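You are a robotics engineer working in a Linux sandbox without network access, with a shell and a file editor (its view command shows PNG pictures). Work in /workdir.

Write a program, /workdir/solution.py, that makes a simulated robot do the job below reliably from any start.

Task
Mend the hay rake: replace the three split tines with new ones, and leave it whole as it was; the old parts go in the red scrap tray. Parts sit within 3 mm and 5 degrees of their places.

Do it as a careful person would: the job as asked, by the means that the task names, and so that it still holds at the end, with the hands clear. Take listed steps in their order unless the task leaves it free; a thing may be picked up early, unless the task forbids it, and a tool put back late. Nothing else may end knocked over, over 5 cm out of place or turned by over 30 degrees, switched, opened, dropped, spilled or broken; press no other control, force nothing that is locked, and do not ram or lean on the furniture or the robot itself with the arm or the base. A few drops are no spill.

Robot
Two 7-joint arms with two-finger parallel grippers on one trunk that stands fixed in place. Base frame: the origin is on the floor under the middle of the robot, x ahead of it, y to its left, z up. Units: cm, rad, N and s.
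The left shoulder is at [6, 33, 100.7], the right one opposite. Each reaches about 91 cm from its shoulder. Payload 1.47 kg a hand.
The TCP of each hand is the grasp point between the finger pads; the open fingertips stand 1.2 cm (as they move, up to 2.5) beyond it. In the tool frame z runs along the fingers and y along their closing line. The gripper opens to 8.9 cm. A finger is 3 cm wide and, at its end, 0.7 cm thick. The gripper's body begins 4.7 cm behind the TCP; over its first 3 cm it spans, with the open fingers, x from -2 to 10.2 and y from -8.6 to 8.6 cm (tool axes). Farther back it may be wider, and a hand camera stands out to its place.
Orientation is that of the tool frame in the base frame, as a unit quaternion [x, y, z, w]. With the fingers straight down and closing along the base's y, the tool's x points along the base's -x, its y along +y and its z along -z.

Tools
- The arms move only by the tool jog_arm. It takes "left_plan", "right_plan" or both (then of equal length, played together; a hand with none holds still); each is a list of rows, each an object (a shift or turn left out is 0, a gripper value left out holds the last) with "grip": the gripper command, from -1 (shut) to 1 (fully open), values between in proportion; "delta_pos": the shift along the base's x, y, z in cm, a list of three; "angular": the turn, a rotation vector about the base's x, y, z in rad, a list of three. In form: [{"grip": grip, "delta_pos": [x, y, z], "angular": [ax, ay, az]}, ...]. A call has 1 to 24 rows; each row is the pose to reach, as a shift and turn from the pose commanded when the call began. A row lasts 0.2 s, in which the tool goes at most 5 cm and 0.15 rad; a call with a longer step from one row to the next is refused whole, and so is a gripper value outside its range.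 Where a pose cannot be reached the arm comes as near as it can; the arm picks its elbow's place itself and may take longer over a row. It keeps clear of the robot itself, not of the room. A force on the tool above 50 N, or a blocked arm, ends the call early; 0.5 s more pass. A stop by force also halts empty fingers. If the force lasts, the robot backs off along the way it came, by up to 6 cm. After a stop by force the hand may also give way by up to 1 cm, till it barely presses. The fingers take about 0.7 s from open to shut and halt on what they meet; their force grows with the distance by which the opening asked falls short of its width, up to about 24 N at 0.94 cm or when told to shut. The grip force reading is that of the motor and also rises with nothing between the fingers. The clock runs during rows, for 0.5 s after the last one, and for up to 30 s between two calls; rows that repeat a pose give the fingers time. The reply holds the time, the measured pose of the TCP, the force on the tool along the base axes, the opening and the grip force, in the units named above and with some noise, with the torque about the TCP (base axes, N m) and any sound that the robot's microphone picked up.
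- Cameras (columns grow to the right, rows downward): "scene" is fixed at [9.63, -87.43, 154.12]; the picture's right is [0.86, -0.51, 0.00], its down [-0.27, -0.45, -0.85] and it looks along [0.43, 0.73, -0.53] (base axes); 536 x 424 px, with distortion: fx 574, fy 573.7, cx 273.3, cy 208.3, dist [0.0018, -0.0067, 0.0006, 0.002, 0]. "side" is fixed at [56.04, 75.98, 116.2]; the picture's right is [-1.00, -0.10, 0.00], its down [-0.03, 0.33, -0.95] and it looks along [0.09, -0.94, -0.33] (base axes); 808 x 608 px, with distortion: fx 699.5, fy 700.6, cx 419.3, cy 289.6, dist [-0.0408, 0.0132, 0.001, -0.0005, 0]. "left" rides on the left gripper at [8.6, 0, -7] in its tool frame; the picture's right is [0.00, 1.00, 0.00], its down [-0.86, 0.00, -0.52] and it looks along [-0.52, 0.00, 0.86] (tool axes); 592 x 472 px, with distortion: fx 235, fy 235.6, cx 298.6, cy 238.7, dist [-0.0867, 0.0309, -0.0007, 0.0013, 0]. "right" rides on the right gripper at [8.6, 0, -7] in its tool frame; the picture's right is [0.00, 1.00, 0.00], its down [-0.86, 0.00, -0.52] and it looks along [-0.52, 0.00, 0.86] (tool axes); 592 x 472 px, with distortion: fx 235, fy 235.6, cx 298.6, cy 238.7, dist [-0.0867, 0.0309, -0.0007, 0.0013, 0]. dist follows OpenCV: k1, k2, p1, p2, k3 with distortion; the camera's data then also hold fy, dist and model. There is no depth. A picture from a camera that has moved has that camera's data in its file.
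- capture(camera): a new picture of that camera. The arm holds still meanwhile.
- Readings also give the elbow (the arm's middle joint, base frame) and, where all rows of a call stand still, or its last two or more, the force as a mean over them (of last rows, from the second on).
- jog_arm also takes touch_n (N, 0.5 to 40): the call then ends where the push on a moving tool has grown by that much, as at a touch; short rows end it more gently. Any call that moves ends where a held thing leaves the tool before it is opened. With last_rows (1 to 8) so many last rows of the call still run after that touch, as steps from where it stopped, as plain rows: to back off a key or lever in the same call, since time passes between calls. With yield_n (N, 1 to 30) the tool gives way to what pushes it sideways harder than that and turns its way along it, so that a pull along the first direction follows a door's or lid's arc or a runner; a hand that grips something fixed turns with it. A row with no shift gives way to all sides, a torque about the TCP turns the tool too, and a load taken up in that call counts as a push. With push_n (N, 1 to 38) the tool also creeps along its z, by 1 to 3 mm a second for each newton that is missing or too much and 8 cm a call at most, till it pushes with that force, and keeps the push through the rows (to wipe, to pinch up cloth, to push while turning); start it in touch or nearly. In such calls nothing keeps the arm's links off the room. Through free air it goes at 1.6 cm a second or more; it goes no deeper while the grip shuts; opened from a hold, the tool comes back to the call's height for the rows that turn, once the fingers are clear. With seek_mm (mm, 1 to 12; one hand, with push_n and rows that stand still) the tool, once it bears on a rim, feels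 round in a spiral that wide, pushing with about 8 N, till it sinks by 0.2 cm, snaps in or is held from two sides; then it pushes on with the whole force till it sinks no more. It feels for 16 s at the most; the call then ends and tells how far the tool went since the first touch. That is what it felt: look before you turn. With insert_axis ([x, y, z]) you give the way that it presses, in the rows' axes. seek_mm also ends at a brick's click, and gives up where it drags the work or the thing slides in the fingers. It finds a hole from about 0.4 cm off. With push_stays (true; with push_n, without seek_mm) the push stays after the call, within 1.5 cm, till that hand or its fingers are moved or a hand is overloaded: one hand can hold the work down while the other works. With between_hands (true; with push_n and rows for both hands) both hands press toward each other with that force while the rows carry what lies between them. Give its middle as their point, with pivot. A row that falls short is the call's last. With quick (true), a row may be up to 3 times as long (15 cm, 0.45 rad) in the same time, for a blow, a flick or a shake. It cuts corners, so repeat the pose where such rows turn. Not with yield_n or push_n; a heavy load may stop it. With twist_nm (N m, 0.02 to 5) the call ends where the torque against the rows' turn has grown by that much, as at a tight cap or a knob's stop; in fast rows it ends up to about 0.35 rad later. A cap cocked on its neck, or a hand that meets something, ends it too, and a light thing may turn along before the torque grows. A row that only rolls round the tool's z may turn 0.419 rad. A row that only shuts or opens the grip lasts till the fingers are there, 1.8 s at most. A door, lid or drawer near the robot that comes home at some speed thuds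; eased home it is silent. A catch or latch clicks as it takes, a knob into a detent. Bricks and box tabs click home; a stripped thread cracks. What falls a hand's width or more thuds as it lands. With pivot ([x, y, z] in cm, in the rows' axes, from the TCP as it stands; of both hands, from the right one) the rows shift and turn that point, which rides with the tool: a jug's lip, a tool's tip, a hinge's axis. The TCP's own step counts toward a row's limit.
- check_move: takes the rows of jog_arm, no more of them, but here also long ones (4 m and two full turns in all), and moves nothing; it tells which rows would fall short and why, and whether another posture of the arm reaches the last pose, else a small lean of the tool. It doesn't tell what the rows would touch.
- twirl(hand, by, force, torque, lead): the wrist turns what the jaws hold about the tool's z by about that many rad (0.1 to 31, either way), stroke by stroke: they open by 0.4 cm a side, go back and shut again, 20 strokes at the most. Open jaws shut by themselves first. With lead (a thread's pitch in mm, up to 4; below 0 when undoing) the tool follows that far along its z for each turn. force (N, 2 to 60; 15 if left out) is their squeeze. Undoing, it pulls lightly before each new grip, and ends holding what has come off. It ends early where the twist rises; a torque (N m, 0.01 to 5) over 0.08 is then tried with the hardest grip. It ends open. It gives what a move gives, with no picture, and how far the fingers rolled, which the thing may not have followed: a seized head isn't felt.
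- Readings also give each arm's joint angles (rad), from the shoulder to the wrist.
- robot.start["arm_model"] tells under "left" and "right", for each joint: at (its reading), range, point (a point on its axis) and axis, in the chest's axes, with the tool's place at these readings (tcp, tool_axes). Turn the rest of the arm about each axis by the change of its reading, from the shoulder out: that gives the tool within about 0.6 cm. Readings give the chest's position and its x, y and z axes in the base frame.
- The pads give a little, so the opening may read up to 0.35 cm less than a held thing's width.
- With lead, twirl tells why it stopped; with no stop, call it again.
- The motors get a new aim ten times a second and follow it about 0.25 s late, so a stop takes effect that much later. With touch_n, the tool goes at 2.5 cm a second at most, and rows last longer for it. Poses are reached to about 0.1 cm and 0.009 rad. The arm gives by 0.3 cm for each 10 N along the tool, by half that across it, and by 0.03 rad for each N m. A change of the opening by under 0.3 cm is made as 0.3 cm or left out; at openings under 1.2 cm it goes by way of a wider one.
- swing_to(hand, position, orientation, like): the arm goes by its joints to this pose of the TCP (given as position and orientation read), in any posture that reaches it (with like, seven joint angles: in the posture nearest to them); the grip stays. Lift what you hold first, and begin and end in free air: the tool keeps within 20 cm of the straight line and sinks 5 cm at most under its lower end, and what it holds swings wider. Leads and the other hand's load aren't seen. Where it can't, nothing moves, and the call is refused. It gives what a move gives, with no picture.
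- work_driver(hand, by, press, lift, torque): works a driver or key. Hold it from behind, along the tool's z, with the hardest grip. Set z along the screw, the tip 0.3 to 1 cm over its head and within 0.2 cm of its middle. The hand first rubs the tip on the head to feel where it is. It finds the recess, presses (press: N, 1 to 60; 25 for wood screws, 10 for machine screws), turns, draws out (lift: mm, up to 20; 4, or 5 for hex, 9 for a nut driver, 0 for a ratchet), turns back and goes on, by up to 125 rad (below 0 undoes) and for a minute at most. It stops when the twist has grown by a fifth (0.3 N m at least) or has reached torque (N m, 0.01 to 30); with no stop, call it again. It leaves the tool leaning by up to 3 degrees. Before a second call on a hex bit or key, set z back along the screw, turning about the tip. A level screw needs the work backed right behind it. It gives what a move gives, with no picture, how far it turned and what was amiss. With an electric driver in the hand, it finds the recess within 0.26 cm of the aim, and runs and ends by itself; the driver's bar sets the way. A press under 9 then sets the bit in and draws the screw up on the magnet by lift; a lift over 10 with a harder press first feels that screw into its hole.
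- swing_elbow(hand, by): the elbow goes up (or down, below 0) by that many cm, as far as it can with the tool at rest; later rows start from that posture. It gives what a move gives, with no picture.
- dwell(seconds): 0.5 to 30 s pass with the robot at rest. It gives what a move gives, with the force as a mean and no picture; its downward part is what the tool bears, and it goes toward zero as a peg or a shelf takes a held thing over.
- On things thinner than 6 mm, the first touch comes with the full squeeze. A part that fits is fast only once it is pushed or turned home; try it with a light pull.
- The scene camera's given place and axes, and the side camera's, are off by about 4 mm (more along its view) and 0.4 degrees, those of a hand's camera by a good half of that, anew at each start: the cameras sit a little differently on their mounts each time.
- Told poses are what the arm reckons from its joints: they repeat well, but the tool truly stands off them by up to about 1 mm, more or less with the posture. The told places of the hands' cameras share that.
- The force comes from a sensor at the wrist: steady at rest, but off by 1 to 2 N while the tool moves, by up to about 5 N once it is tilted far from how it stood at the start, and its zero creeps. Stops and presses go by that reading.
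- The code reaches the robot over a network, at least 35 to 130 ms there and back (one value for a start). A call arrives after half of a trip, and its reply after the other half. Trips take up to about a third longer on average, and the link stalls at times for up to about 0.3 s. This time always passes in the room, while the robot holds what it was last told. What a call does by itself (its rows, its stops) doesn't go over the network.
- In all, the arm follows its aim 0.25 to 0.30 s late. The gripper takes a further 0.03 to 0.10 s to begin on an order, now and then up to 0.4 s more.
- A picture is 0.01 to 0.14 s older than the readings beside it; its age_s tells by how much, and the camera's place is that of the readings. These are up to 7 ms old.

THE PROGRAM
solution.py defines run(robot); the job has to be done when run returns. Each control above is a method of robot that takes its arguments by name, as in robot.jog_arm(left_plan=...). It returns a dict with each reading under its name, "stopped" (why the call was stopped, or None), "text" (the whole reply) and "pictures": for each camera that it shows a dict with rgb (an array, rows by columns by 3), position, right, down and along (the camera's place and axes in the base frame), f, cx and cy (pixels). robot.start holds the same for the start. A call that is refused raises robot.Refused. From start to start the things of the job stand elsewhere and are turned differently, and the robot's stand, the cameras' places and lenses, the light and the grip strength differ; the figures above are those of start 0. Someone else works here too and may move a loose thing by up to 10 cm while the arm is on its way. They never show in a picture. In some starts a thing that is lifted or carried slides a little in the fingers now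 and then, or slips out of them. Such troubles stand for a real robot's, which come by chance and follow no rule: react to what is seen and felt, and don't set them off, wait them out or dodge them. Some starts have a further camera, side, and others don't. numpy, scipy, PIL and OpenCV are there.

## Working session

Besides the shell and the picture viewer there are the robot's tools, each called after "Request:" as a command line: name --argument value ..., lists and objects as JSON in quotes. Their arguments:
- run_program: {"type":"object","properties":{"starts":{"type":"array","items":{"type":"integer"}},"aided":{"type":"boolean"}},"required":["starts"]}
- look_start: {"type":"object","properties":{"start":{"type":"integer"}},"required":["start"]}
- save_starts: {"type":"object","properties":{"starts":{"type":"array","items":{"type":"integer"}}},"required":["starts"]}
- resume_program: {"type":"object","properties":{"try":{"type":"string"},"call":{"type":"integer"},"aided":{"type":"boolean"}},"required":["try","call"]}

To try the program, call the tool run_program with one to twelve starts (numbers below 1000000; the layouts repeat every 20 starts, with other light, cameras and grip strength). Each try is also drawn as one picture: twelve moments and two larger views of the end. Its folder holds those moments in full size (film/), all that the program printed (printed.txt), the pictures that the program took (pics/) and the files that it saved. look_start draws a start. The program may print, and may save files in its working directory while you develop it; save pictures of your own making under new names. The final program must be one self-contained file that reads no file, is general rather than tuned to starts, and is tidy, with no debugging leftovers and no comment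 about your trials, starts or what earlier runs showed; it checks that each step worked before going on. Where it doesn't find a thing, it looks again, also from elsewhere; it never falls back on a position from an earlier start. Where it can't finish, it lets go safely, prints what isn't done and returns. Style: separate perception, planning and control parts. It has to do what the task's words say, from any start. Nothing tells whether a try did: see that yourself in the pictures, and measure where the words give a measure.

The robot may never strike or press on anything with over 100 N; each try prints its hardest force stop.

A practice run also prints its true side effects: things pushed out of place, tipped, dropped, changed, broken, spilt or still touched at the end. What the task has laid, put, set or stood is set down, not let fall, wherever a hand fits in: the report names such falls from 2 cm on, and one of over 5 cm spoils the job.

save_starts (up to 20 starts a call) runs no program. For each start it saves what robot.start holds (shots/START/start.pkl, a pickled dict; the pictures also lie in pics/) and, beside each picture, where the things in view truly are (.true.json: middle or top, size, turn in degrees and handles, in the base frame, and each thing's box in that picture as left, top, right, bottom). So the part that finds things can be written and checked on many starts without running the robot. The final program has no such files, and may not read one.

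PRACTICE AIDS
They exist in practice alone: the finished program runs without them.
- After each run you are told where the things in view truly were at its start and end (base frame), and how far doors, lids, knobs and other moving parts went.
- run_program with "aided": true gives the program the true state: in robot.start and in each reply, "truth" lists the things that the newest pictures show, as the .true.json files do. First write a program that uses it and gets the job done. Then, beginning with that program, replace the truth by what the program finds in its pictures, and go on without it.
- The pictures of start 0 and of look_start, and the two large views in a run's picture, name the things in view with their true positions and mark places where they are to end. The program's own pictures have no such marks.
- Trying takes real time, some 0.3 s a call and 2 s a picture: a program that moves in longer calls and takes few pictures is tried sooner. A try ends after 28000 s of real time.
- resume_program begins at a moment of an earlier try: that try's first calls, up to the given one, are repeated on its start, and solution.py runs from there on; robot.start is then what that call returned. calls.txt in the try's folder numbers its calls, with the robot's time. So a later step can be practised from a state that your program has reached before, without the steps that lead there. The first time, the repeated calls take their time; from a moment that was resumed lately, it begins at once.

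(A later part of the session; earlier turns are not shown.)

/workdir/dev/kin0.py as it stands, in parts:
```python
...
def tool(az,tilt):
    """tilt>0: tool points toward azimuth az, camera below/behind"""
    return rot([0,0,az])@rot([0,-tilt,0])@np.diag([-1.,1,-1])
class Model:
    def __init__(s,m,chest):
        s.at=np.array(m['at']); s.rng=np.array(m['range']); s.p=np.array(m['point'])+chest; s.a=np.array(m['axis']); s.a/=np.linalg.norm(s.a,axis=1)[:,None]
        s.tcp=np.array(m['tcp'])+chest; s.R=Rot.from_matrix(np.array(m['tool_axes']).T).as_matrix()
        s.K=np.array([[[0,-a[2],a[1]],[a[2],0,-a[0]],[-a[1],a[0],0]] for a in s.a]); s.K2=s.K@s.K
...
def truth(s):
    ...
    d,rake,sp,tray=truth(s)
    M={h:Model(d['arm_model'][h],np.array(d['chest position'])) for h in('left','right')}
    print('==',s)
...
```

```bash
cd /workdir/dev && cat > p0_head.py <<'E'
"""Mend the hay rake: pull the split tines, lay them in the red tray, press new ones home.

The file has four parts: perception (pictures -> places), planning (places -> hand poses),
control (hand poses -> robot calls) and the job, which ties them together and checks each step.
Units are cm, rad and N, in the robot's base frame.
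"""
import itertools
import math
from dataclasses import dataclass

import cv2
import numpy as np
from scipy import ndimage, optimize
from scipy.spatial.transform import Rotation

# ------------------------------------------------------------------ the parts and the workplace

BENCH_Z = 74.0
BENCH_X, BENCH_Y = (28.0, 98.0), (-56.0, 72.0)      # the area that is searched

TINE_LENGTH, TINE_RADIUS, TENON_LENGTH = 11.0, 0.7, 2.2
# A tine's outline, from the foot up: (height, radius).
TINE_OUTLINE = np.array([(0.0, 0.3), (0.25, 0.5), (2.19, 0.5), (2.2, 0.7), (7.2, 0.7),
                         (10.7, 0.4), (11.0, 0.22)])
HOLE_RADIUS = 0.55

RAKE_TINES, RAKE_PITCH, SPLIT_TINES = 9, 5.6, 3
BEAM_TOP, BEAM_HALF = BENCH_Z + 5.2, (25.2, 1.5)
RAKE_FOOT = BEAM_TOP - TENON_LENGTH
CLAMP_OFFSET = 2.5 * RAKE_PITCH

BLOCK_TOP, BLOCK_PITCH = BENCH_Z + 3.0, 5.0
BLOCK_FOOT = BLOCK_TOP - TENON_LENGTH

TRAY_FLOOR, TRAY_RIM = BENCH_Z + 0.4, BENCH_Z + 3.0
TRAY_OUTER, TRAY_INNER = (10.0, 6.5), (9.2, 5.7)     # half sizes

FULL_OPENING = 8.9
HANDS = ("left", "right")
OUTWARD = {"left": 1.0, "right": -1.0}               # the sign of y on each hand's own side
UP = np.array([0.0, 0.0, 1.0])
DEG = math.pi / 180


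class Trouble(Exception):
    """A step did not work out; the message tells why."""


def unit(vector):
    vector = np.asarray(vector, float)
    return vector / np.linalg.norm(vector, axis=-1, keepdims=True)


def heading(angle):
    """The level unit vector at this angle from the base's x."""
    return np.array([math.cos(angle), math.sin(angle), 0.0])


def bearing(vector):
    return math.atan2(vector[1], vector[0])


def at_height(point, z):
    return np.array([point[0], point[1], z], float)


def turn(rotation_vector):
    return Rotation.from_rotvec(rotation_vector).as_matrix()


def turn_between(old, new):
    """The rotation vector that takes the axes `old` to the axes `new`."""
    return Rotation.from_matrix(new @ old.T).as_rotvec()


def tine_radius(height):
    return np.interp(height, *TINE_OUTLINE.T)


@dataclass
class Pose:
    """A place and axes (as columns) of the tool."""
    point: np.ndarray
    axes: np.ndarray

    def shifted(self, shift):
        return Pose(self.point + shift, self.axes)

    def backed(self, distance):
        return self.shifted(-distance * self.axes[:, 2])

    def raised_to(self, z):
        return Pose(at_height(self.point, max(z, self.point[2])), self.axes)


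@dataclass
class Tine:
    """A tine: the middle of its foot, and the direction from the foot to the tip."""
    foot: np.ndarray
    axis: np.ndarray
    split: bool = False

    def at(self, height):
        return self.foot + np.multiply.outer(height, self.axis)

    @property
    def middle(self):
        return self.at(TINE_LENGTH / 2)


@dataclass
class Oblong:
    """A long thing on the bench: its middle, and the bearing of its long side."""
    middle: np.ndarray
    angle: float

    @property
    def along(self):
        return heading(self.angle)

    @property
    def across(self):
        return heading(self.angle - math.pi / 2)

    def point(self, along, across, z):
        return (at_height(self.middle, 0) + np.multiply.outer(along, self.along)
                + np.multiply.outer(across, self.across) + np.multiply.outer(z, UP))

    def local(self, points):
        """Where points lie along and across the thing."""
        offset = np.asarray(points) - self.middle
        return np.stack([offset @ self.along, offset @ self.across], -1)


class Rake(Oblong):
    def seat(self, index):
        """A tine as it stands when it is home in the hole of that number."""
        return Tine(self.point((index - RAKE_TINES // 2) * RAKE_PITCH, 0, RAKE_FOOT), UP)

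E
cat > p2_plan.py <<'E'

# ------------------------------------------------------------------------------------ planning

TRAVEL_Z = 99.0          # at this height a hand and the tine in it pass over the rake
GRIP_OPENING, RELEASE_OPENING = 3.4, 2.2
PULL_TILT = 45 * DEG     # pulled at this slant, a tine can be laid down flat at the opposite one


def tool_axes(azimuth, tilt):
    """Fingers pointing down, swung by `tilt` toward `azimuth`; the camera is behind them."""
    return turn(azimuth * UP) @ turn([0, -tilt, 0]) @ np.diag([-1.0, 1.0, -1.0])


def finger_reach(opening):
    """How far the fingertips stand beyond the tool's point at this opening."""
    return 2.45 - 1.25 * (opening / FULL_OPENING) ** 3


class Kinematics:
    """One arm's joints, from the robot's own description of them."""

    def __init__(self, start, hand):
        model, chest = start["arm_model"][hand], np.array(start["chest position"])
        self.hand = hand
        self.zero, self.limits = np.array(model["at"]), np.array(model["range"])
        self.points, self.axes = np.array(model["point"]) + chest, unit(model["axis"])
        self.tool = Pose(np.array(model["tcp"]) + chest,
                         Rotation.from_matrix(np.array(model["tool_axes"]).T).as_matrix())
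        self.shoulder = self.points[0]

    def forward(self, angles):
        """The tool's pose, and each joint's place and axis, at these joint angles."""
        turns = turn(self.axes * (angles - self.zero)[:, None])
        rotation, shift, points, axes = np.eye(3), np.zeros(3), [], []
        for point, axis, own in zip(self.points, self.axes, turns):
            points.append(rotation @ point + shift)
            axes.append(rotation @ axis)
            shift = shift + rotation @ (point - own @ point)
            rotation = rotation @ own
        pose = Pose(rotation @ self.tool.point + shift, rotation @ self.tool.axes)
        return pose, np.array(points), np.array(axes)

    def solve(self, pose, roll):
        """Joint angles for a pose, elbow up, starting from this roll of the wrist; or None."""
        swing = bearing(pose.point - self.shoulder) * self.axes[0][2]
        angles = np.array([swing, 0.5, 0.0, 1.8, 0.0, 1.0, roll])
        for step in range(50):
            now, points, axes = self.forward(angles)
            error = np.r_[pose.point - now.point, 30 * turn_between(now.axes, pose.axes)]
            if step > 8 and np.linalg.norm(error) < 0.1:
                return angles
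            jacobian = np.vstack([np.cross(axes, now.point - points).T, 30 * axes.T])
            wish = np.zeros(7)
            wish[2] = -0.3 * angles[2] * (step < 12)
            change = wish + jacobian.T @ np.linalg.solve(jacobian @ jacobian.T + np.eye(6),
                                                         error - jacobian @ wish)
            change *= min(1.0, 0.4 / (np.abs(change).max() + 1e-9))
            angles = np.clip(angles + change, self.limits[:, 0] + 0.1, self.limits[:, 1] - 0.1)
        return None

    def posture(self, pose, rolls=(-1.8,)):
        """The easiest posture for a pose, as (strain, joint angles); no angles if out of reach."""
        best = (math.inf, None)
        for roll in rolls:
            angles = self.solve(pose, roll)
            if angles is None:
                continue
            _, points, _ = self.forward(angles)
            upper, fore = unit(points[3] - points[1]), unit(points[5] - points[3])
            bend = math.acos(np.clip(upper @ fore, -1, 1))
            room = np.minimum(angles - self.limits[:, 0], self.limits[:, 1] - angles).min()
            strain = (6 * max(0, 0.9 - bend) + 6 * max(0, 0.45 - room)
                      + 4 * max(0, 0.5 - angles[5]) + 0.5 * abs(angles[2])
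                      + 3 * (angles[6] * roll < -2))
            if bend > 0.35 and strain < best[0]:
                best = (strain, angles)
        return best


def hand_boxes(opening):
    """The hand as boxes in the tool's frame: rows of (low corner, high corner)."""
    half, tip = opening / 2, finger_reach(opening)
    boxes = [((-1.5, -half - 3.5, -4.7), (1.5, half + 3.5, tip - 5.3)),           # links
             ((-2.6, -half - 5.3, -10), (2.6, half + 5.3, -4.7)),                 # body
             ((-4.6, -5.5, -27), (4.6, 5.5, -10)),                                # wrist
             ((0, -2.4, -13), (10.8, 2.4, -4.7))]                                 # camera
    for thick, low, high in ((0.7, 1.2, 0), (1.3, 4.3, 1.2), (2.4, 5.3, 4.3)):    # fingers
        boxes.append(((-1.5, half, tip - low), (1.5, half + thick, tip - high)))
        boxes.append(((-1.5, -half - thick, tip - low), (1.5, -half, tip - high)))
    return np.array(boxes, float)


def balls(points, radius):
    points = np.reshape(points, (-1, 3))
    return np.c_[points, np.full(len(points), radius)]


def tine_balls(tine):
    heights = np.linspace(0.5, TINE_LENGTH - 0.4, 12)
    return np.c_[tine.at(heights), tine_radius(heights)]


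def rake_balls(rake, filled):
    """The beam, its two clamps and the tines in the holes `filled`, as balls (x, y, z, radius)."""
    parts = [tine_balls(rake.seat(index)) for index in filled]
    along = np.linspace(0.7 - BEAM_HALF[0], BEAM_HALF[0] - 0.7, 50)
    for across, z in itertools.product((-0.9, 0.9), (BEAM_TOP - 0.7, BEAM_TOP - 2.5)):
        parts.append(balls(rake.point(along, across, z), 0.75))
    for clamp in (-CLAMP_OFFSET, CLAMP_OFFSET):
        parts.append(balls(rake.point(clamp, np.linspace(-3.6, 3.6, 9), BEAM_TOP + 0.1), 0.85))
        for side in (-1.4, 0, 1.4):
            parts.append(balls(rake.point(clamp + side, np.linspace(-5.3, 5.3, 9), BENCH_Z + 1), 1.1))
    return np.vstack(parts)


def rim_points(tray, half, z, count=20):
    steps = np.linspace(-1, 1, count)
    return np.vstack([tray.point(steps * half[0], side * half[1], z) for side in (-1, 1)]
                     + [tray.point(side * half[0], steps * half[1], z) for side in (-1, 1)])


def tray_balls(tray):
    half = np.add(TRAY_OUTER, TRAY_INNER) / 2
    return np.vstack([balls(rim_points(tray, half, z), 0.4) for z in (TRAY_RIM - 0.4, TRAY_RIM - 1.6)])


def clearance(poses, opening, obstacles):
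    """The least gap between the hand, at any of these poses, and the obstacles."""
    boxes, least = hand_boxes(opening), math.inf
    for pose in poses:
        local = ((obstacles[:, :3] - pose.point) @ pose.axes)[:, None]
        outside = np.maximum(np.maximum(boxes[:, 0] - local, local - boxes[:, 1]), 0)
        least = min(least, (np.linalg.norm(outside, axis=2).min(1) - obstacles[:, 3]).min())
        rise = boxes[:-6] * pose.axes[2]
        least = min(least, pose.point[2] + rise.min(1).sum(1).min() - BENCH_Z)
    return least


def crowding(gap, wanted=1.2):
    """What a narrow gap costs; one that is too narrow rules the pose out."""
    return math.inf if gap < 0.15 else 3 * max(0.0, wanted - gap)


def ranked(options):
    """The things of (cost, thing) pairs that are possible at all, cheapest first."""
    return [thing for cost, thing in sorted(options, key=lambda pair: pair[0]) if cost < math.inf]


def pull_pose(seat, azimuth):
    """The slanted grip round the straight part of a tine that stands in the rake."""
    return Pose(at_height(seat.foot, BEAM_TOP + 4.3) - 1.1 * heading(azimuth),
                tool_axes(azimuth, PULL_TILT))


def plan_pull(arm, rake, index, obstacles):
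    """Azimuths from which this arm can pull a tine, as (cost, azimuth)."""
    options = []
    for offset in np.arange(-36, 37, 12) * DEG:
        azimuth = bearing(rake.across) + offset
        pose = pull_pose(rake.seat(index), azimuth)
        cost = crowding(clearance([pose, pose.backed(2), pose.shifted(3 * UP)], GRIP_OPENING, obstacles))
        if cost < math.inf:
            cost += abs(offset) + max(arm.posture(pose)[0], arm.posture(pose.raised_to(TRAVEL_Z))[0])
        options.append((cost, azimuth))
    return options


def segment_gap(first, second):
    """The least distance between the axes of two tines."""
    heights = np.linspace(0, TINE_LENGTH, 12)
    return np.linalg.norm(first.at(heights)[:, None] - second.at(heights), axis=2).min()


def plan_lay(arm, tray, held, lying, obstacles):
    """Poses that lay a held tine (given in the tool's frame) flat in the tray, as (cost, pose)."""
    tilt = math.atan2(-held.axis[0], -held.axis[2]) - math.pi / 2
    options = []
    for side, skew in itertools.product((0, math.pi), np.array([0, -20, 20, -40, 40]) * DEG):
        axes = tool_axes(tray.angle + side + skew, tilt)
        drop = finger_reach(1.4) * math.cos(tilt) + 1.5 * abs(math.sin(tilt))
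        strain = None
        for along, across in itertools.product((0, -2.4, 2.4), (-2.9, -1.5, 0, 1.5, 2.9)):
            point = tray.point(along, across, 0) - axes @ held.middle
            pose = Pose(at_height(point, TRAY_FLOOR + drop), axes)
            tine = Tine(at_height(pose.point + axes @ held.foot, TRAY_FLOOR + TINE_RADIUS),
                        axes @ held.axis)
            if (np.abs(tray.local(tine.at([0, TINE_LENGTH]))) > np.subtract(TRAY_INNER, 1.1)).any():
                continue
            if strain is None:
                strain = max(arm.posture(pose)[0], arm.posture(pose.shifted(12 * UP))[0])
            gap = clearance([pose, pose.shifted(3 * UP)], RELEASE_OPENING, obstacles)
            nearest = min([segment_gap(tine, other) for other in lying], default=math.inf)
            cost = (strain + crowding(gap, 0.4) + 2 * abs(skew) + 0.1 * abs(along)
                    - 0.15 * abs(across) + 4 * max(0.0, 2.8 - nearest))
            options.append((cost, pose))
    return options


def pick_pose(tine, azimuth, tilt):
    """The grip from above round the straight part of a standing spare tine."""
    axes = tool_axes(azimuth, tilt)
    return Pose(tine.at(6.6) - axes[:, 2] * (1.0 - 0.9 * math.sin(tilt)), axes)


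def held_in(pose, tine):
    """A tine in the frame of the tool."""
    return Tine((tine.foot - pose.point) @ pose.axes, tine.axis @ pose.axes, tine.split)


def upright_pose(held, foot, azimuth):
    """The pose that stands a held tine upright with its foot at that point."""
    axes = tool_axes(azimuth, math.atan2(-held.axis[0], -held.axis[2]))
    return Pose(foot - axes @ held.foot, axes)


def plan_insert(arm, seat, held, obstacles):
    """Azimuths from which this arm can set a held tine into its seat, as (cost, azimuth)."""
    options = []
    outward = bearing(seat.foot - arm.shoulder)
    for offset in np.arange(20, 111, 10) * DEG:
        azimuth = outward + OUTWARD[arm.hand] * offset
        pose = upright_pose(held, seat.foot, azimuth)
        cost = crowding(clearance([pose, pose.shifted(2 * UP)], RELEASE_OPENING + 0.6, obstacles))
        if cost < math.inf:
            cost += (0.5 * abs(offset - 40 * DEG)
                     + max(arm.posture(pose)[0], arm.posture(pose.raised_to(TRAVEL_Z))[0]))
        options.append((cost, azimuth))
    return options


def plan_pick(arm, tine, seat, around_tine, around_seat):
    """Grips for a standing spare that also suit its seat, as (cost, (azimuth, tilt))."""
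    options = []
    outward = bearing(tine.foot - arm.shoulder)
    for tilt in np.array([0, 12, 24, 36]) * DEG:
        held = held_in(pick_pose(tine, 0, tilt), tine)
        later = min(cost for cost, _ in plan_insert(arm, seat, held, around_seat))
        for offset in np.arange(20, 111, 10) * DEG:
            azimuth = outward + OUTWARD[arm.hand] * offset
            pose = pick_pose(tine, azimuth, tilt)
            cost = later + crowding(clearance([pose, pose.shifted(2 * UP), pose.shifted(5 * UP)],
                                              GRIP_OPENING, around_tine))
            if cost < math.inf:
                cost += (3 * tilt + 0.5 * abs(offset - 40 * DEG)
                         + max(arm.posture(pose)[0], arm.posture(pose.raised_to(TRAVEL_Z))[0]))
            options.append((cost, (azimuth, tilt)))
        if min(cost for cost, _ in options) < 1.0:
            break
    return options


def plan_press(arm, seat):
    """The pose with the shut fingertips on a seated tine's tip, as (cost, pose).

    A loaded arm gives away from its shoulder, so the fingers' broad side is laid that way.
    """
    azimuth = bearing(seat.foot - arm.shoulder) + OUTWARD[arm.hand] * 28 * DEG
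    pose = Pose(seat.at(TINE_LENGTH + finger_reach(0)), tool_axes(azimuth, 0))
    return max(arm.posture(pose)[0], arm.posture(pose.shifted(6 * UP))[0]), pose


def survey_pose(hand, y, azimuth):
    """A pose high over the bench's near edge, looking across it; y and azimuth count outward."""
    side = OUTWARD[hand]
    return Pose(np.array([41.0, side * y, 107.0]), tool_axes(side * azimuth, 28 * DEG))


def rest_pose(hand):
    side = OUTWARD[hand]
    return Pose(np.array([38.0, side * 44.0, 108.0]), tool_axes(side * 55 * DEG, 0))

E
cat > p3_ctrl.py <<'E'

# ------------------------------------------------------------------------------------- control

MAX_ROWS, ROW_TURN = 24, 0.12


class Station:
    """The robot's calls, with its newest readings and what it has heard."""

    def __init__(self, robot):
        self.robot, self.readings, self.sounds = robot, robot.start, []

    def call(self, name, **arguments):
        reply = getattr(self.robot, name)(**arguments)
        if "left_position" in reply:
            self.readings = reply
        self.sounds += [line for line in reply["text"].splitlines() if line.startswith("heard")]
        return reply

    def heard(self, word):
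        return any(word in sound for sound in self.sounds)

    def view(self, camera):
        return View(camera, self.call("capture", camera=camera)["pictures"][camera])


class Arm(Kinematics):
    """One arm and its gripper."""

    def __init__(self, station, hand):
        super().__init__(station.robot.start, hand)
        self.station = station

    def reading(self, name):
        return self.station.readings[f"{self.hand}_{name}"]

    @property
    def pose(self):
        return Pose(np.array(self.reading("position")),
                    Rotation.from_quat(self.reading("orientation")).as_matrix())

    @property
    def opening(self):
        return self.reading("grip_width")

    @property
    def holds(self):
        return 0.5 < self.opening < 1.7 and self.reading("grasp_force") > 8

    def view(self):
        return self.station.view(self.hand)

    def jog(self, rows, **options):
        """Plays rows; returns why they were stopped, if they were."""
        return self.station.call("jog_arm", **{f"{self.hand}_plan": rows}, **options)["stopped"]

    def force(self):
        """The steady force on the tool."""
        self.jog([{"delta_pos": [0, 0, 0]}] * 3)
        return np.array(self.reading("contact_force"))

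    def set_opening(self, opening):
        grip = float(np.clip(2 * opening / FULL_OPENING - 1, -1, 1))
        self.jog([{"grip": grip}] * 3)

    def shift(self, shift, step=2.0, **options):
        count = min(MAX_ROWS, max(1, math.ceil(np.linalg.norm(shift) / step)))
        rows = [{"delta_pos": (np.asarray(shift) * (row + 1) / count).tolist()} for row in range(count)]
        return self.jog(rows, **options)

    def row_to(self, pose):
        now = self.pose
        return {"delta_pos": (pose.point - now.point).tolist(),
                "angular": turn_between(now.axes, pose.axes).tolist()}

    def is_at(self, pose, within=0.6):
        now = self.pose
        return (np.linalg.norm(pose.point - now.point) < within
                and np.linalg.norm(turn_between(now.axes, pose.axes)) < 0.06)

    def can_follow(self, poses):
        rows = [self.row_to(pose) for pose in poses]
        try:
            return "short" not in self.station.call("check_move", **{f"{self.hand}_plan": rows})["text"]
        except self.station.robot.Refused:
            return False

    def follow(self, poses, step=3.0, **options):
        """Goes in straight lines through poses; returns why it was stopped, if it was."""
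        path = [self.pose]
        for pose in poses:
            start = path[-1]
            shift, rotation = pose.point - start.point, turn_between(start.axes, pose.axes)
            count = max(1, math.ceil(max(np.linalg.norm(shift) / step, np.linalg.norm(rotation) / ROW_TURN)))
            path += [Pose(start.point + shift * part, turn(rotation * part) @ start.axes)
                     for part in np.arange(1, count + 1) / count]
        for first in range(1, len(path), MAX_ROWS):
            if not self.is_at(path[first - 1], 1.0):
                return "the arm fell short"
            stopped = self.jog([self.row_to(pose) for pose in path[first:first + MAX_ROWS]], **options)
            if stopped:
                return stopped
        return None

    def go(self, *poses, step=3.0, **options):
        """Goes through poses, and makes sure that it has come to the last one."""
        stopped = self.follow(poses, step, **options)
        if stopped or not self.is_at(poses[-1]):
            raise Trouble(f"the {self.hand} hand did not get there ({stopped or 'it fell short'})")

    def settle(self, pose):
        """Takes out what small error is left at a pose."""
        for _ in range(3):
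            if np.linalg.norm(pose.point - self.pose.point) < 0.07:
                break
            self.go(pose)

    def swing(self, pose, angles):
        """Goes by the joints into a given posture; False if the robot will not."""
        try:
            self.station.call("swing_to", hand=self.hand, position=pose.point.tolist(),
                              orientation=Rotation.from_matrix(pose.axes).as_quat().tolist(),
                              like=angles.tolist())
        except self.station.robot.Refused:
            return False
        return self.is_at(pose)

    def travel(self, pose, then=(), rolls=(-1.8,)):
        """Goes up, over everything and down to a pose, in a posture that can go on to `then`."""
        lifted, above = self.pose.raised_to(TRAVEL_Z), pose.raised_to(TRAVEL_Z)
        if self.can_follow([lifted, above, pose, *then]):
            return self.go(lifted, above, pose)
        self.go(lifted)
        hub = self.hub(above)
        for way in ([hub], [self.hub(lifted), hub]):
            if self.can_follow([*way, above, pose, *then]):
                return self.go(*way, above, pose)
        self.follow([self.hub(lifted)])
        angles = self.posture(hub, rolls)[1]
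        if angles is None or not self.swing(hub, angles) or not self.can_follow([above, pose, *then]):
            raise Trouble(f"the {self.hand} arm finds no way there")
        return self.go(above, pose)

    def hub(self, pose):
        """The same bearing as a pose, but high up and at an easy distance from the shoulder."""
        offset = at_height(pose.point - self.shoulder, 0)
        distance = np.clip(np.linalg.norm(offset), 40.0, 50.0)
        return Pose(at_height(self.shoulder + distance * unit(offset), TRAVEL_Z + 9), pose.axes)

E
cat > a1.py <<'E'

class View:
    def __init__(s,*a): pass
LOG=open('log.txt','w')
def log(*a): print(*a,file=LOG,flush=True)
def hook(st):
    orig=st.call
    def call(name,**k):
        r=orig(name,**k)
        h='left' if ('left_plan' in k or k.get('hand')=='left') else 'right'
        if name=='check_move':
            if 'short' in r['text']: log('   check',r['text'])
        elif name!='capture':
            log(f"   {name[:3]} {h[0]} t={r['clock']} p={r[h+'_position']} F={r[h+'_contact_force']} w={r[h+'_grip_width']} g={r[h+'_grasp_force']} q={np.round(r[h+'_joint angles'],1).tolist()} {r['stopped'] or ''} {[l for l in r['text'].splitlines() if l.startswith('heard')] or ''}")
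        else:
            st.truth=r['truth']; st.n+=1
            log('   cap',k['camera'],st.n)
            json.dump(dict(camera=k['camera'],truth=r['truth'],readings={a:b for a,b in st.readings.items() if a.startswith(('left_','right_','clock'))}),open(f'cap{st.n:03d}.json','w'))
        return r
    st.call=call; st.n=0
import json
def run(robot):
    st=Station(robot); hook(st)
    L,R=Arm(st,'left'),Arm(st,'right')
    known={}
    def tr():
        T=st.truth
        return T
    T=robot.start['truth']
    rk=np.array(sorted({tuple(t['centre']) for t in T if 'tine' in t['name'] and t['centre'][2]>82},key=lambda c:c[1]))
    rake=Rake(at_height(rk.mean(0),0),bearing(rk[-1]-rk[0]))
    W=dict(tray=None,sp=[])
    def update(T):
        for t in T:
            if 'top' in t:
                n=Oblong(at_height(t['top'],0),t['yaw']*DEG)
                if W['tray'] is not None and np.linalg.norm(n.middle-W['tray'].middle)>0.3: log('TRAY MOVED',W['tray'],n)
                W['tray']=n
        sp=[Tine(at_height(c,BLOCK_FOOT),UP) for c in {tuple(t['centre']) for t in T if t['name']=='ash tine' and abs(t['centre'][2]-80.3)<0.3}]
        if sp:
            if W['sp'] and any(min(np.linalg.norm(a.foot-b.foot) for b in W['sp'])>0.3 for a in sp): log('SPARES CHANGED',[a.foot for a in W['sp']],[a.foot for a in sp])
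            W['sp']=sp
        W['lying']=[Tine(np.array(t['centre'])-5.5*heading(t['yaw']*DEG+math.pi/2),heading(t['yaw']*DEG+math.pi/2)) for t in T if t['name']=='split tine' and t['centre'][2]<77]
    def look(a): a.view(); update(st.truth)
    def inhand(a,tag):
        c=[t for t in st.truth if 'tine' in t['name'] and 'block' not in t['name']]
        t=min(c,key=lambda t:np.linalg.norm(t['centre']-a.pose.point))
        log('INHAND',tag,np.round((t['centre']-a.pose.point)@a.pose.axes,2),t['tilt'],t['yaw'],a.opening)
    update(T)
    for a,y,az in ((L,22,20),(R,16,5)):
        p=survey_pose(a.hand,y,az*DEG); a.go(a.pose.raised_to(107))
        log('swing',a.swing(p,a.posture(p)[1]))
    look(L);look(R)
    R.go(survey_pose('right',28,25*DEG)); L.go(survey_pose('left',10,0))
    look(L);look(R)
    L.travel(rest_pose('left'))
    filled=set(range(9))
    for i in (2,3,7):
        obs=rake_balls(rake,filled-{i})
        o=plan_pull(R,rake,i,obs); az=ranked(o)[0]; log('PULL',i,np.round(o,2).tolist())
        g=pull_pose(rake.seat(i),az)
        R.set_opening(GRIP_OPENING)
        R.travel(g.backed(7).shifted(7*UP),then=[g.backed(5),g]); look(R)
        R.go(g.backed(5)); look(R)
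        R.go(g,step=1,touch_n=8); R.settle(g); R.set_opening(0)
        st.sounds.clear(); peak=0
        for k in range(14):
            R.jog([{'delta_pos':[0,0,0.12]}]*3); peak=max(peak,-R.reading('contact_force')[2])
            if st.sounds: break
        log('PEAK pull',i,peak,st.sounds,R.reading('grasp_force'))
        R.shift(3*UP,0.5); look(R); inhand(R,'pulled')
        if not R.holds: log('LOST'); return
        filled.discard(i); held=held_in(g,rake.seat(i))
        for rep in range(2):
            tray=W['tray']; obs=np.vstack([rake_balls(rake,filled),tray_balls(tray)])
            o=plan_lay(R,tray,held,W['lying'],obs); p=ranked(o)[0]; log('LAY',min(c for c,_ in o),tray.local(p.point),bearing(p.axes[:,2])/DEG)
            if rep==0: R.travel(p.shifted(15*UP),then=[p]); look(R); inhand(R,'tray')
        R.go(p.shifted(15*UP),p.shifted(2.5*UP)); look(R); inhand(R,'low')
        R.shift(-3.5*UP,0.2,touch_n=3); R.set_opening(RELEASE_OPENING); R.shift(13*UP); look(R)
    R.travel(rest_pose('right'))
    for i in (7,3,2):
        look(L)
        seat=rake.seat(i); around=rake_balls(rake,filled)
        def plan():
            o=[]
            for s in W['sp']:
                ob=np.vstack([around]+[tine_balls(x) for x in W['sp'] if x is not s])
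                o+=[(c,(s,g)) for c,g in plan_pick(L,s,seat,ob,around)]
            s,(az,tilt)=ranked(o)[0]; log('PICK',min(c for c,_ in o),s.foot,az/DEG,tilt/DEG); return s,az,tilt
        s,az,tilt=plan(); g=pick_pose(s,az,tilt); L.set_opening(GRIP_OPENING)
        L.travel(g.shifted(14*UP),then=[g]); look(L)
        s,az,tilt=plan(); g=pick_pose(s,az,tilt)
        L.travel(g.shifted(8*UP),then=[g]) if not L.is_at(g.shifted(14*UP)) else L.go(g.shifted(8*UP)); look(L)
        L.go(g,step=1,touch_n=6); L.settle(g); look(L); L.set_opening(0); held=held_in(L.pose,s)
        L.shift(4*UP,0.5); look(L); inhand(L,'picked')
        if not L.holds: log('LOST'); return
        o=plan_insert(L,seat,held,around); az=ranked(o)[0]; log('INSERT',np.round(o,2).tolist())
        p=upright_pose(held,seat.foot,az)
        L.travel(p.shifted(9*UP),then=[p]); look(L); inhand(L,'over')
        L.go(p.shifted(5*UP)); look(L); inhand(L,'near')
        L.settle(p.shifted(2.8*UP)); st.sounds.clear()
        L.shift(-3.2*UP,0.2,touch_n=8); log('DEPTH',L.pose.point[2]-p.point[2])
        if L.pose.point[2]-p.point[2]>0.6:
            L.jog([{'delta_pos':[0,0,0]}]*2,push_n=10,seek_mm=5,insert_axis=[0,0,-1]); log(st.readings['text']); log('DEPTH2',L.pose.point[2]-p.point[2])
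        L.set_opening(RELEASE_OPENING+0.6); L.shift(9*UP); look(L)
        filled.add(i)
        c,pp=plan_press(L,seat); log('PRESS',c)
        if c>3:
            L.travel(rest_pose('left')); A=R; c,pp=plan_press(R,seat)
        else: A=L
        A.set_opening(0); A.travel(pp.shifted(1*UP)); A.settle(pp.shifted(1*UP)); A.shift(-1.5*UP,0.1,touch_n=4)
        for k in range(14):
            if st.heard('snap') or A.reading('contact_force')[2]>40: break
            A.jog([{'delta_pos':[0,0,-0.2]}]*3)
        log('PEAK press',i,A.reading('contact_force'),st.sounds,np.round(A.pose.point-pp.point,2))
        A.shift(6*UP)
        if A is R: R.travel(rest_pose('right'))
    L.travel(survey_pose('left',10,0)); look(L)
E
cat p0_head.py p2_plan.py p3_ctrl.py a1.py > ../solution.py; cat > t_plan.py <<'E'
import time
exec(open('p0_head.py').read()+open('p2_plan.py').read())
from kin0 import truth
for s in range(20):
    d,rk,sp,tray=truth(s); t0=time.time()
    L,R=Kinematics(d,'left'),Kinematics(d,'right')
    rake=Rake(at_height(rk.mean(0),0),bearing(rk[-1]-rk[0])); tray=Oblong(at_height(tray['top'],0),tray['yaw']*DEG)
    o=[]
    for i in (2,3,7):
        c,az=min(plan_pull(R,rake,i,rake_balls(rake,set(range(9))-{i}))); o.append(f'{c:.1f}@{az/DEG:.0f}')
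    held=held_in(pull_pose(rake.seat(i),az),rake.seat(i))
    c,p=min(plan_lay(R,tray,held,[],np.vstack([rake_balls(rake,range(9)),tray_balls(tray)])),key=lambda x:x[0]); o.append(f'lay {c:.1f}@{bearing(p.axes[:,2])/DEG:.0f} |')
    S=[Tine(at_height(c,BLOCK_FOOT),UP) for c in sp]
    for k in range(3):
        ar=rake_balls(rake,set(range(9))-{2}); c,(az,t)=min(plan_pick(L,S[k],rake.seat(2),np.vstack([ar]+[tine_balls(x) for x in S if x is not S[k]]),ar)); o.append(f'{c:.1f}@{az/DEG:.0f}/{t/DEG:.0f}')
    o.append('press '+' '.join(f'{plan_press(L,rake.seat(i))[0]:.1f}' for i in (2,3,7)))
    if s==0: print([(np.round(a.posture(p)[0],1),np.round(a.posture(p)[1],1)) for a,p in ((L,survey_pose('left',22,20*DEG)),(R,survey_pose('right',16,5*DEG)),(L,rest_pose('left')),(R,survey_pose('right',28,25*DEG)),(L,survey_pose('left',10,0)))])
    print(s,' '.join(o),f'{time.time()-t0:.1f}s')
E
python3 t_plan.py
```

```text
[(np.float64(0.0), array([ 0.5, -0.7,  0. ,  2.5, -0.4,  1. , -2.1])), (np.float64(0.0), array([ 0.6, -0.6, -0. ,  2.4, -0.4,  1. , -2.3])), (np.float64(0.0), array([-0.3, -0.5,  0. ,  2.2,  0. ,  1.4, -2.5])), (np.float64(0.0), array([ 0.3, -0.7,  0. ,  2.5, -0.4,  1. , -2.2])), (np.float64(0.0), array([ 0.7, -0.5, -0. ,  2.4, -0.4,  0.9, -2.2]))]
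0 2.6@-4 0.9@-4 1.5@-4 lay 0.5@78 | 6.8@24/36 8.2@8/36 inf@11/0 press inf inf 0.2 1.1s
1 1.5@-6 0.1@-6 2.5@6 lay -0.4@84 | 1.8@60/0 1.2@65/0 0.8@59/0 press 0.3 0.3 0.3 0.6s
2 2.1@5 0.4@5 1.5@5 lay -0.4@95 | 0.5@64/0 0.5@58/0 0.4@53/0 press 0.3 0.3 0.3 0.4s
3 1.5@1 0.1@1 3.5@13 lay -0.4@91 | 0.3@42/0 0.3@46/0 0.7@51/0 press 0.3 0.3 0.3 0.4s
4 1.5@-3 0.1@-3 1.5@-3 lay -0.4@87 | 0.5@58/0 0.5@64/0 0.4@59/0 press 0.3 0.3 0.3 0.3s
5 1.5@-2 0.1@-2 2.4@10 lay -0.4@88 | 0.5@73/0 0.5@68/0 0.4@73/0 press 0.3 0.3 0.3 0.4s
6 2.0@3 0.3@3 1.5@3 lay -0.4@93 | 0.8@84/0 0.8@88/0 0.7@82/0 press 0.3 0.3 0.3 0.3s
7 1.7@-6 0.1@-6 1.5@-6 lay -0.4@84 | 0.8@47/0 0.8@52/0 0.9@67/0 press 0.2 0.3 0.3 0.4s
8 1.6@-2 0.0@-2 1.5@-2 lay -0.4@88 | 1.3@60/0 0.8@64/0 0.7@58/0 press 0.3 0.3 0.3 0.5s
9 2.0@4 0.3@4 1.5@4 lay -0.4@94 | 0.4@53/0 0.4@48/0 0.4@52/0 press 0.3 0.3 0.3 0.4s
10 2.4@3 0.7@3 1.8@3 lay 0.4@93 | 4.4@39/36 3.3@62/0 1.9@66/0 press 0.2 0.3 0.3 0.8s
11 1.9@5 0.2@5 1.5@5 lay -0.4@95 | 0.6@58/0 0.5@44/0 0.5@50/0 press 0.3 0.3 0.3 0.4s
12 1.7@-3 0.1@-3 1.5@-3 lay -0.4@87 | 3.4@61/0 0.5@57/0 0.4@42/0 press 0.2 0.3 0.3 0.4s
13 1.7@1 0.1@1 3.4@13 lay -0.4@91 | 0.6@84/0 0.6@78/0 0.5@83/0 press 0.3 0.3 0.3 0.4s
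14 1.8@5 0.2@5 1.5@5 lay -0.4@95 | 0.8@64/0 0.8@59/0 0.7@64/0 press 0.3 0.3 0.3 0.3s
15 1.5@3 0.1@3 2.9@15 lay -0.4@93 | 0.4@65/0 0.4@60/0 0.4@65/0 press 0.3 0.3 0.3 0.4s
16 1.8@1 0.1@1 1.5@1 lay -0.4@91 | 0.7@60/0 0.7@65/0 0.6@60/0 press 0.3 0.3 0.3 0.3s
17 2.0@3 0.4@3 1.6@3 lay -0.4@93 | 0.6@73/0 0.5@68/0 0.5@73/0 press 0.3 0.3 0.3 0.4s
18 1.5@-6 0.1@-6 1.5@-6 lay -0.4@84 | 0.9@102/0 0.5@68/0 0.4@64/0 press 0.3 0.3 0.3 0.4s
19 2.6@-4 0.9@-4 1.5@-4 lay 0.5@73 | 6.9@74/24 8.4@28/12 9.1@32/12 press inf 3.4 0.2 0.8s
```

Request:
run_program --starts '[0,1,3,8,14,19]' --aided true

```text
start 0: the program crashed; ended at 266 s after 189 calls; force stops 0; side effects: none; picture: runs/005_start0/film.png
truly, at the start (base frame, cm): ash tine middle [62.9, 19.7, 82.5], turned -94.0 degrees; ash tine middle [79.2, 21.6, 80.3], turned -78.0 degrees; ash tine middle [62.1, 8.5, 82.5], turned -94.0 degrees; ash tine middle [61.7, 3.0, 82.5], turned -94.0 degrees; ash tine middle [61.3, -2.6, 82.5], turned -94.0 degrees; ash tine middle [80.2, 16.7, 80.3], turned -78.0 degrees; ash tine middle [81.2, 11.8, 80.3], turned -78.0 degrees; ash tine middle [60.0, -19.4, 82.5], turned -94.0 degrees; ash tine middle [59.6, -25.0, 82.5], turned -94.0 degrees; split tine middle [62.5, 14.1, 82.5], turned -94.0 degrees; split tine middle [60.8, -8.2, 82.5], turned -94.0 degrees; split tine middle [60.4, -13.8, 82.5], turned -94.0 degrees; red scrap tray top [74.4, -15.6, 74.4], turned 98.0 degrees
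truly, at the end (base frame, cm): ash tine middle [62.9, 19.7, 82.5], turned -94.0 degrees; ash tine middle [67.1, -2.3, 74.8], turned -28.0 degrees; ash tine middle [62.1, 8.5, 82.5], turned -94.0 degrees; ash tine middle [61.7, 3.0, 82.5], turned -94.0 degrees; ash tine middle [61.3, -2.6, 82.5], turned -94.0 degrees; ash tine middle [60.8, -8.2, 82.5], turned -103.0 degrees; ash tine middle [62.5, 14.1, 82.5], turned -101.0 degrees; ash tine middle [60.0, -19.4, 82.5], turned -94.0 degrees; ash tine middle [59.6, -25.0, 82.5], turned -94.0 degrees; split tine middle [71.9, -13.4, 75.1], turned 166.0 degrees; split tine middle [75.8, -17.8, 75.1], turned 168.0 degrees; split tine middle [73.8, -16.0, 75.1], turned 168.0 degrees; red scrap tray top [74.4, -15.6, 74.4], turned 98.0 degrees; red scrap tray middle [74.4, -15.6, 75.5], turned 98.0 degrees; tine block middle [80.2, 16.7, 75.5], turned -78.0 degrees; hay rake leaflet middle [98.9, 1.1, 87.3], turned -97.0 degrees
Traceback (most recent call last):
  File "solution.py", line 658, in run
    L.travel(p.shifted(9*UP),then=[p]); look(L); inhand(L,'over')
    ~~~~~~~~^^^^^^^^^^^^^^^^^^^^^^^^^^
  File "solution.py", line 542, in travel
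    return self.go(lifted, above, pose)
           ~~~~~~~^^^^^^^^^^^^^^^^^^^^^
  File "solution.py", line 519, in go
    raise Trouble(f"the {self.hand} hand did not get there ({stopped or 'it fell short'})")
<run_path>.Trouble: the left hand did not get there (stopped in row 14 (left hand): the held thing left the tool; the commanded pose is now the measured one)

start 1: the program crashed; ended at 239 s after 184 calls; force stops 0; side effects: none; picture: runs/005_start1/film.png
truly, at the start (base frame, cm): ash tine middle [53.7, 31.3, 82.5], turned -96.0 degrees; ash tine middle [67.5, 43.1, 80.3], turned -74.0 degrees; ash tine middle [52.6, 20.2, 82.5], turned -96.0 degrees; ash tine middle [52.0, 14.6, 82.5], turned -96.0 degrees; ash tine middle [51.5, 9.0, 82.5], turned -96.0 degrees; ash tine middle [68.9, 38.3, 80.3], turned -74.0 degrees; ash tine middle [70.3, 33.5, 80.3], turned -74.0 degrees; ash tine middle [49.8, -7.7, 82.5], turned -96.0 degrees; ash tine middle [49.2, -13.2, 82.5], turned -96.0 degrees; split tine middle [53.2, 25.8, 82.5], turned -96.0 degrees; split tine middle [50.9, 3.5, 82.5], turned -96.0 degrees; split tine middle [50.4, -2.1, 82.5], turned -96.0 degrees; red scrap tray top [59.9, -22.0, 74.4], turned -96.0 degrees; tine block middle [68.9, 38.3, 75.5], turned -74.0 degrees; red scrap tray middle [59.9, -22.0, 75.5], turned -96.0 degrees
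truly, at the end (base frame, cm): ash tine middle [53.7, 31.3, 82.5], turned -96.0 degrees; ash tine middle [53.2, 25.8, 82.5], turned -102.0 degrees; ash tine middle [52.6, 20.2, 82.5], turned -96.0 degrees; ash tine middle [52.0, 14.6, 82.5], turned -96.0 degrees; ash tine middle [51.5, 9.0, 82.5], turned -96.0 degrees; ash tine middle [58.0, 15.5, 74.9], turned -27.0 degrees; ash tine middle [50.9, 3.5, 82.5], turned -107.0 degrees; ash tine middle [49.8, -7.7, 82.5], turned -96.0 degrees; ash tine middle [49.2, -13.2, 82.5], turned -96.0 degrees; split tine middle [59.8, -21.9, 75.1], turned 173.0 degrees; split tine middle [62.8, -22.2, 75.1], turned 174.0 degrees; split tine middle [55.8, -21.6, 75.1], turned -6.0 degrees; red scrap tray top [59.9, -21.9, 74.4], turned -96.0 degrees; tine block middle [68.9, 38.3, 75.5], turned -74.0 degrees; hay rake leaflet middle [85.4, -1.3, 87.3], turned -102.0 degrees
Traceback (most recent call last):
  File "solution.py", line 658, in run
    L.travel(p.shifted(9*UP),then=[p]); look(L); inhand(L,'over')
    ~~~~~~~~^^^^^^^^^^^^^^^^^^^^^^^^^^
  File "solution.py", line 542, in travel
    return self.go(lifted, above, pose)
           ~~~~~~~^^^^^^^^^^^^^^^^^^^^^
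  File "solution.py", line 519, in go
    raise Trouble(f"the {self.hand} hand did not get there ({stopped or 'it fell short'})")
<run_path>.Trouble: the left hand did not get there (stopped in row 13 (left hand): the held thing left the tool; the commanded pose is now the measured one)

start 3: the program ran to its end; ended at 259 s after 194 calls; force stops 0; side effects: none; picture: runs/005_start3/film.png
truly, at the start (base frame, cm): ash tine middle [49.0, 37.7, 82.5], turned -89.0 degrees; ash tine middle [67.3, 44.8, 80.3], turned -99.0 degrees; ash tine middle [49.1, 26.5, 82.5], turned -89.0 degrees; ash tine middle [49.2, 20.9, 82.5], turned -89.0 degrees; ash tine middle [49.3, 15.3, 82.5], turned -89.0 degrees; ash tine middle [66.6, 39.8, 80.3], turned -99.0 degrees; ash tine middle [65.8, 34.9, 80.3], turned -99.0 degrees; ash tine middle [49.6, -1.5, 82.5], turned -89.0 degrees; ash tine middle [49.6, -7.1, 82.5], turned -89.0 degrees; split tine middle [49.1, 32.1, 82.5], turned -89.0 degrees; split tine middle [49.4, 9.7, 82.5], turned -89.0 degrees; split tine middle [49.5, 4.1, 82.5], turned -89.0 degrees; red scrap tray top [61.2, -14.5, 74.4], turned -89.0 degrees; red scrap tray middle [61.2, -14.5, 75.5], turned -89.0 degrees; tine block middle [66.6, 39.8, 75.5], turned -99.0 degrees; hay rake leaflet middle [82.0, 3.1, 87.3], turned -85.0 degrees
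truly, at the end (base frame, cm): ash tine middle [49.0, 37.7, 82.5], turned -89.0 degrees; ash tine middle [49.5, 4.1, 82.5], turned -114.0 degrees; ash tine middle [49.1, 26.5, 82.5], turned -89.0 degrees; ash tine middle [49.2, 20.9, 82.5], turned -89.0 degrees; ash tine middle [49.3, 15.3, 82.5], turned -89.0 degrees; ash tine middle [49.4, 9.7, 82.5], turned -103.0 degrees; ash tine middle [49.1, 32.1, 82.5], turned -100.0 degrees; ash tine middle [49.6, -1.5, 82.5], turned -89.0 degrees; ash tine middle [49.6, -7.1, 82.5], turned -89.0 degrees; split tine middle [61.2, -14.5, 75.1], turned -179.0 degrees; split tine middle [64.1, -14.5, 75.1], turned -180.0 degrees; split tine middle [57.8, -14.7, 75.1], turned -179.0 degrees; red scrap tray top [61.3, -14.5, 74.4], turned -89.0 degrees

start 8: the program ran to its end; ended at 269 s after 201 calls; force stops 0; side effects: none; picture: runs/005_start8/film.png
truly, at the start (base frame, cm): ash tine middle [44.0, 21.6, 82.5], turned -92.0 degrees; ash tine middle [62.3, 21.2, 80.3], turned -76.0 degrees; ash tine middle [43.7, 10.4, 82.5], turned -92.0 degrees; ash tine middle [43.5, 4.8, 82.5], turned -92.0 degrees; ash tine middle [43.4, -0.8, 82.5], turned -92.0 degrees; ash tine middle [63.5, 16.4, 80.3], turned -76.0 degrees; ash tine middle [64.8, 11.6, 80.3], turned -76.0 degrees; ash tine middle [42.9, -17.6, 82.5], turned -92.0 degrees; ash tine middle [42.7, -23.2, 82.5], turned -92.0 degrees; split tine middle [43.8, 16.0, 82.5], turned -92.0 degrees; split tine middle [43.2, -6.4, 82.5], turned -92.0 degrees; split tine middle [43.0, -12.0, 82.5], turned -92.0 degrees; red scrap tray top [54.0, -31.1, 74.4], turned -92.0 degrees; red scrap tray middle [54.0, -31.1, 75.5], turned -92.0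 degrees; tine block middle [63.5, 16.4, 75.5], turned -76.0 degrees; hay rake leaflet middle [81.9, -3.7, 87.3], turned -91.0 degrees
truly, at the end (base frame, cm): ash tine middle [44.0, 21.6, 82.5], turned -92.0 degrees; ash tine middle [43.8, 16.0, 82.5], turned -98.0 degrees; ash tine middle [43.7, 10.4, 82.5], turned -92.0 degrees; ash tine middle [43.5, 4.8, 82.5], turned -92.0 degrees; ash tine middle [43.4, -0.8, 82.5], turned -92.0 degrees; ash tine middle [43.2, -6.4, 82.5], turned -105.0 degrees; ash tine middle [43.0, -12.0, 82.5], turned -56.0 degrees; ash tine middle [42.9, -17.6, 82.5], turned -92.0 degrees; ash tine middle [42.7, -23.2, 82.5], turned -92.0 degrees; split tine middle [53.8, -31.0, 75.1], turned 178.0 degrees; split tine middle [57.3, -31.2, 75.1], turned 178.0 degrees; split tine middle [51.1, -31.0, 75.1], turned 178.0 degrees; red scrap tray top [54.0, -31.1, 74.4], turned -92.0 degrees; red scrap tray middle [54.0, -31.1, 75.5], turned -92.0 degrees; tine block middle [63.5, 16.4, 75.5], turned -76.0 degrees

start 14: the program ran to its end; ended at 261 s after 197 calls; force stops 0; side effects: none; picture: runs/005_start14/film.png
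truly, at the start (base frame, cm): ash tine middle [42.2, 29.2, 82.5], turned -85.0 degrees; ash tine middle [52.7, 28.3, 80.3], turned -72.0 degrees; ash tine middle [43.2, 18.0, 82.5], turned -85.0 degrees; ash tine middle [43.8, 12.5, 82.5], turned -85.0 degrees; ash tine middle [44.3, 6.9, 82.5], turned -85.0 degrees; ash tine middle [54.3, 23.5, 80.3], turned -72.0 degrees; ash tine middle [55.9, 18.8, 80.3], turned -72.0 degrees; ash tine middle [45.9, -9.8, 82.5], turned -85.0 degrees; ash tine middle [46.4, -15.4, 82.5], turned -85.0 degrees; split tine middle [42.7, 23.6, 82.5], turned -85.0 degrees; split tine middle [44.8, 1.3, 82.5], turned -85.0 degrees; split tine middle [45.3, -4.3, 82.5], turned -85.0 degrees; red scrap tray top [58.6, -21.9, 74.4], turned -85.0 degrees; tine block middle [54.3, 23.5, 75.5], turned -72.0 degrees; red scrap tray middle [58.6, -21.9, 75.5], turned -85.0 degrees
truly, at the end (base frame, cm): ash tine middle [42.2, 29.2, 82.5], turned -85.0 degrees; ash tine middle [42.7, 23.6, 82.5], turned -91.0 degrees; ash tine middle [43.2, 18.0, 82.5], turned -85.0 degrees; ash tine middle [43.8, 12.5, 82.5], turned -85.0 degrees; ash tine middle [44.3, 6.9, 82.5], turned -85.0 degrees; ash tine middle [44.8, 1.3, 82.5], turned -90.0 degrees; ash tine middle [45.3, -4.3, 82.5], turned -51.0 degrees; ash tine middle [45.9, -9.8, 82.5], turned -85.0 degrees; ash tine middle [46.4, -15.4, 82.5], turned -85.0 degrees; split tine middle [58.7, -21.9, 75.1], turned -175.0 degrees; split tine middle [61.5, -21.6, 75.1], turned -175.0 degrees; split tine middle [55.4, -22.1, 75.1], turned -174.0 degrees; red scrap tray top [58.6, -21.9, 74.4], turned -85.0 degrees; tine block middle [54.3, 23.5, 75.5], turned -71.0 degrees; hay rake leaflet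 middle [78.2, 10.2, 87.3], turned -75.0 degrees; red scrap tray middle [58.6, -21.9, 75.5], turned -85.0 degrees

start 19: the program ran to its end; ended at 309 s after 218 calls; force stops 0; side effects: none; picture: runs/005_start19/film.png
truly, at the start (base frame, cm): ash tine middle [62.9, 21.0, 82.5], turned -94.0 degrees; ash tine middle [74.8, 35.0, 80.3], turned -112.0 degrees; ash tine middle [62.2, 9.8, 82.5], turned -94.0 degrees; ash tine middle [61.8, 4.3, 82.5], turned -94.0 degrees; ash tine middle [61.4, -1.3, 82.5], turned -94.0 degrees; ash tine middle [72.9, 30.4, 80.3], turned -112.0 degrees; ash tine middle [71.0, 25.8, 80.3], turned -112.0 degrees; ash tine middle [60.4, -18.1, 82.5], turned -94.0 degrees; ash tine middle [60.0, -23.7, 82.5], turned -94.0 degrees; split tine middle [62.5, 15.4, 82.5], turned -94.0 degrees; split tine middle [61.1, -6.9, 82.5], turned -94.0 degrees; split tine middle [60.7, -12.5, 82.5], turned -94.0 degrees; red scrap tray top [75.0, -6.9, 74.4], turned 93.0 degrees; red scrap tray middle [75.0, -6.9, 75.5], turned 93.0 degrees
truly, at the end (base frame, cm): ash tine middle [62.9, 21.0, 82.5], turned -94.0 degrees; ash tine middle [60.7, -12.5, 82.5], turned -154.0 degrees; ash tine middle [62.2, 9.8, 82.5], turned -94.0 degrees; ash tine middle [61.8, 4.3, 82.5], turned -94.0 degrees; ash tine middle [61.4, -1.3, 82.5], turned -94.0 degrees; ash tine middle [61.1, -6.9, 82.5], turned -117.0 degrees; ash tine middle [62.5, 15.4, 82.5], turned -142.0 degrees; ash tine middle [60.4, -18.1, 82.5], turned -94.0 degrees; ash tine middle [60.0, -23.7, 82.5], turned -94.0 degrees; split tine middle [75.3, -6.9, 75.1], turned 162.0 degrees; split tine middle [76.7, -6.9, 75.1], turned 163.0 degrees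; split tine middle [73.2, -6.8, 75.1], turned 162.0 degrees; red scrap tray top [75.0, -6.9, 74.4], turned 93.0 degrees
```

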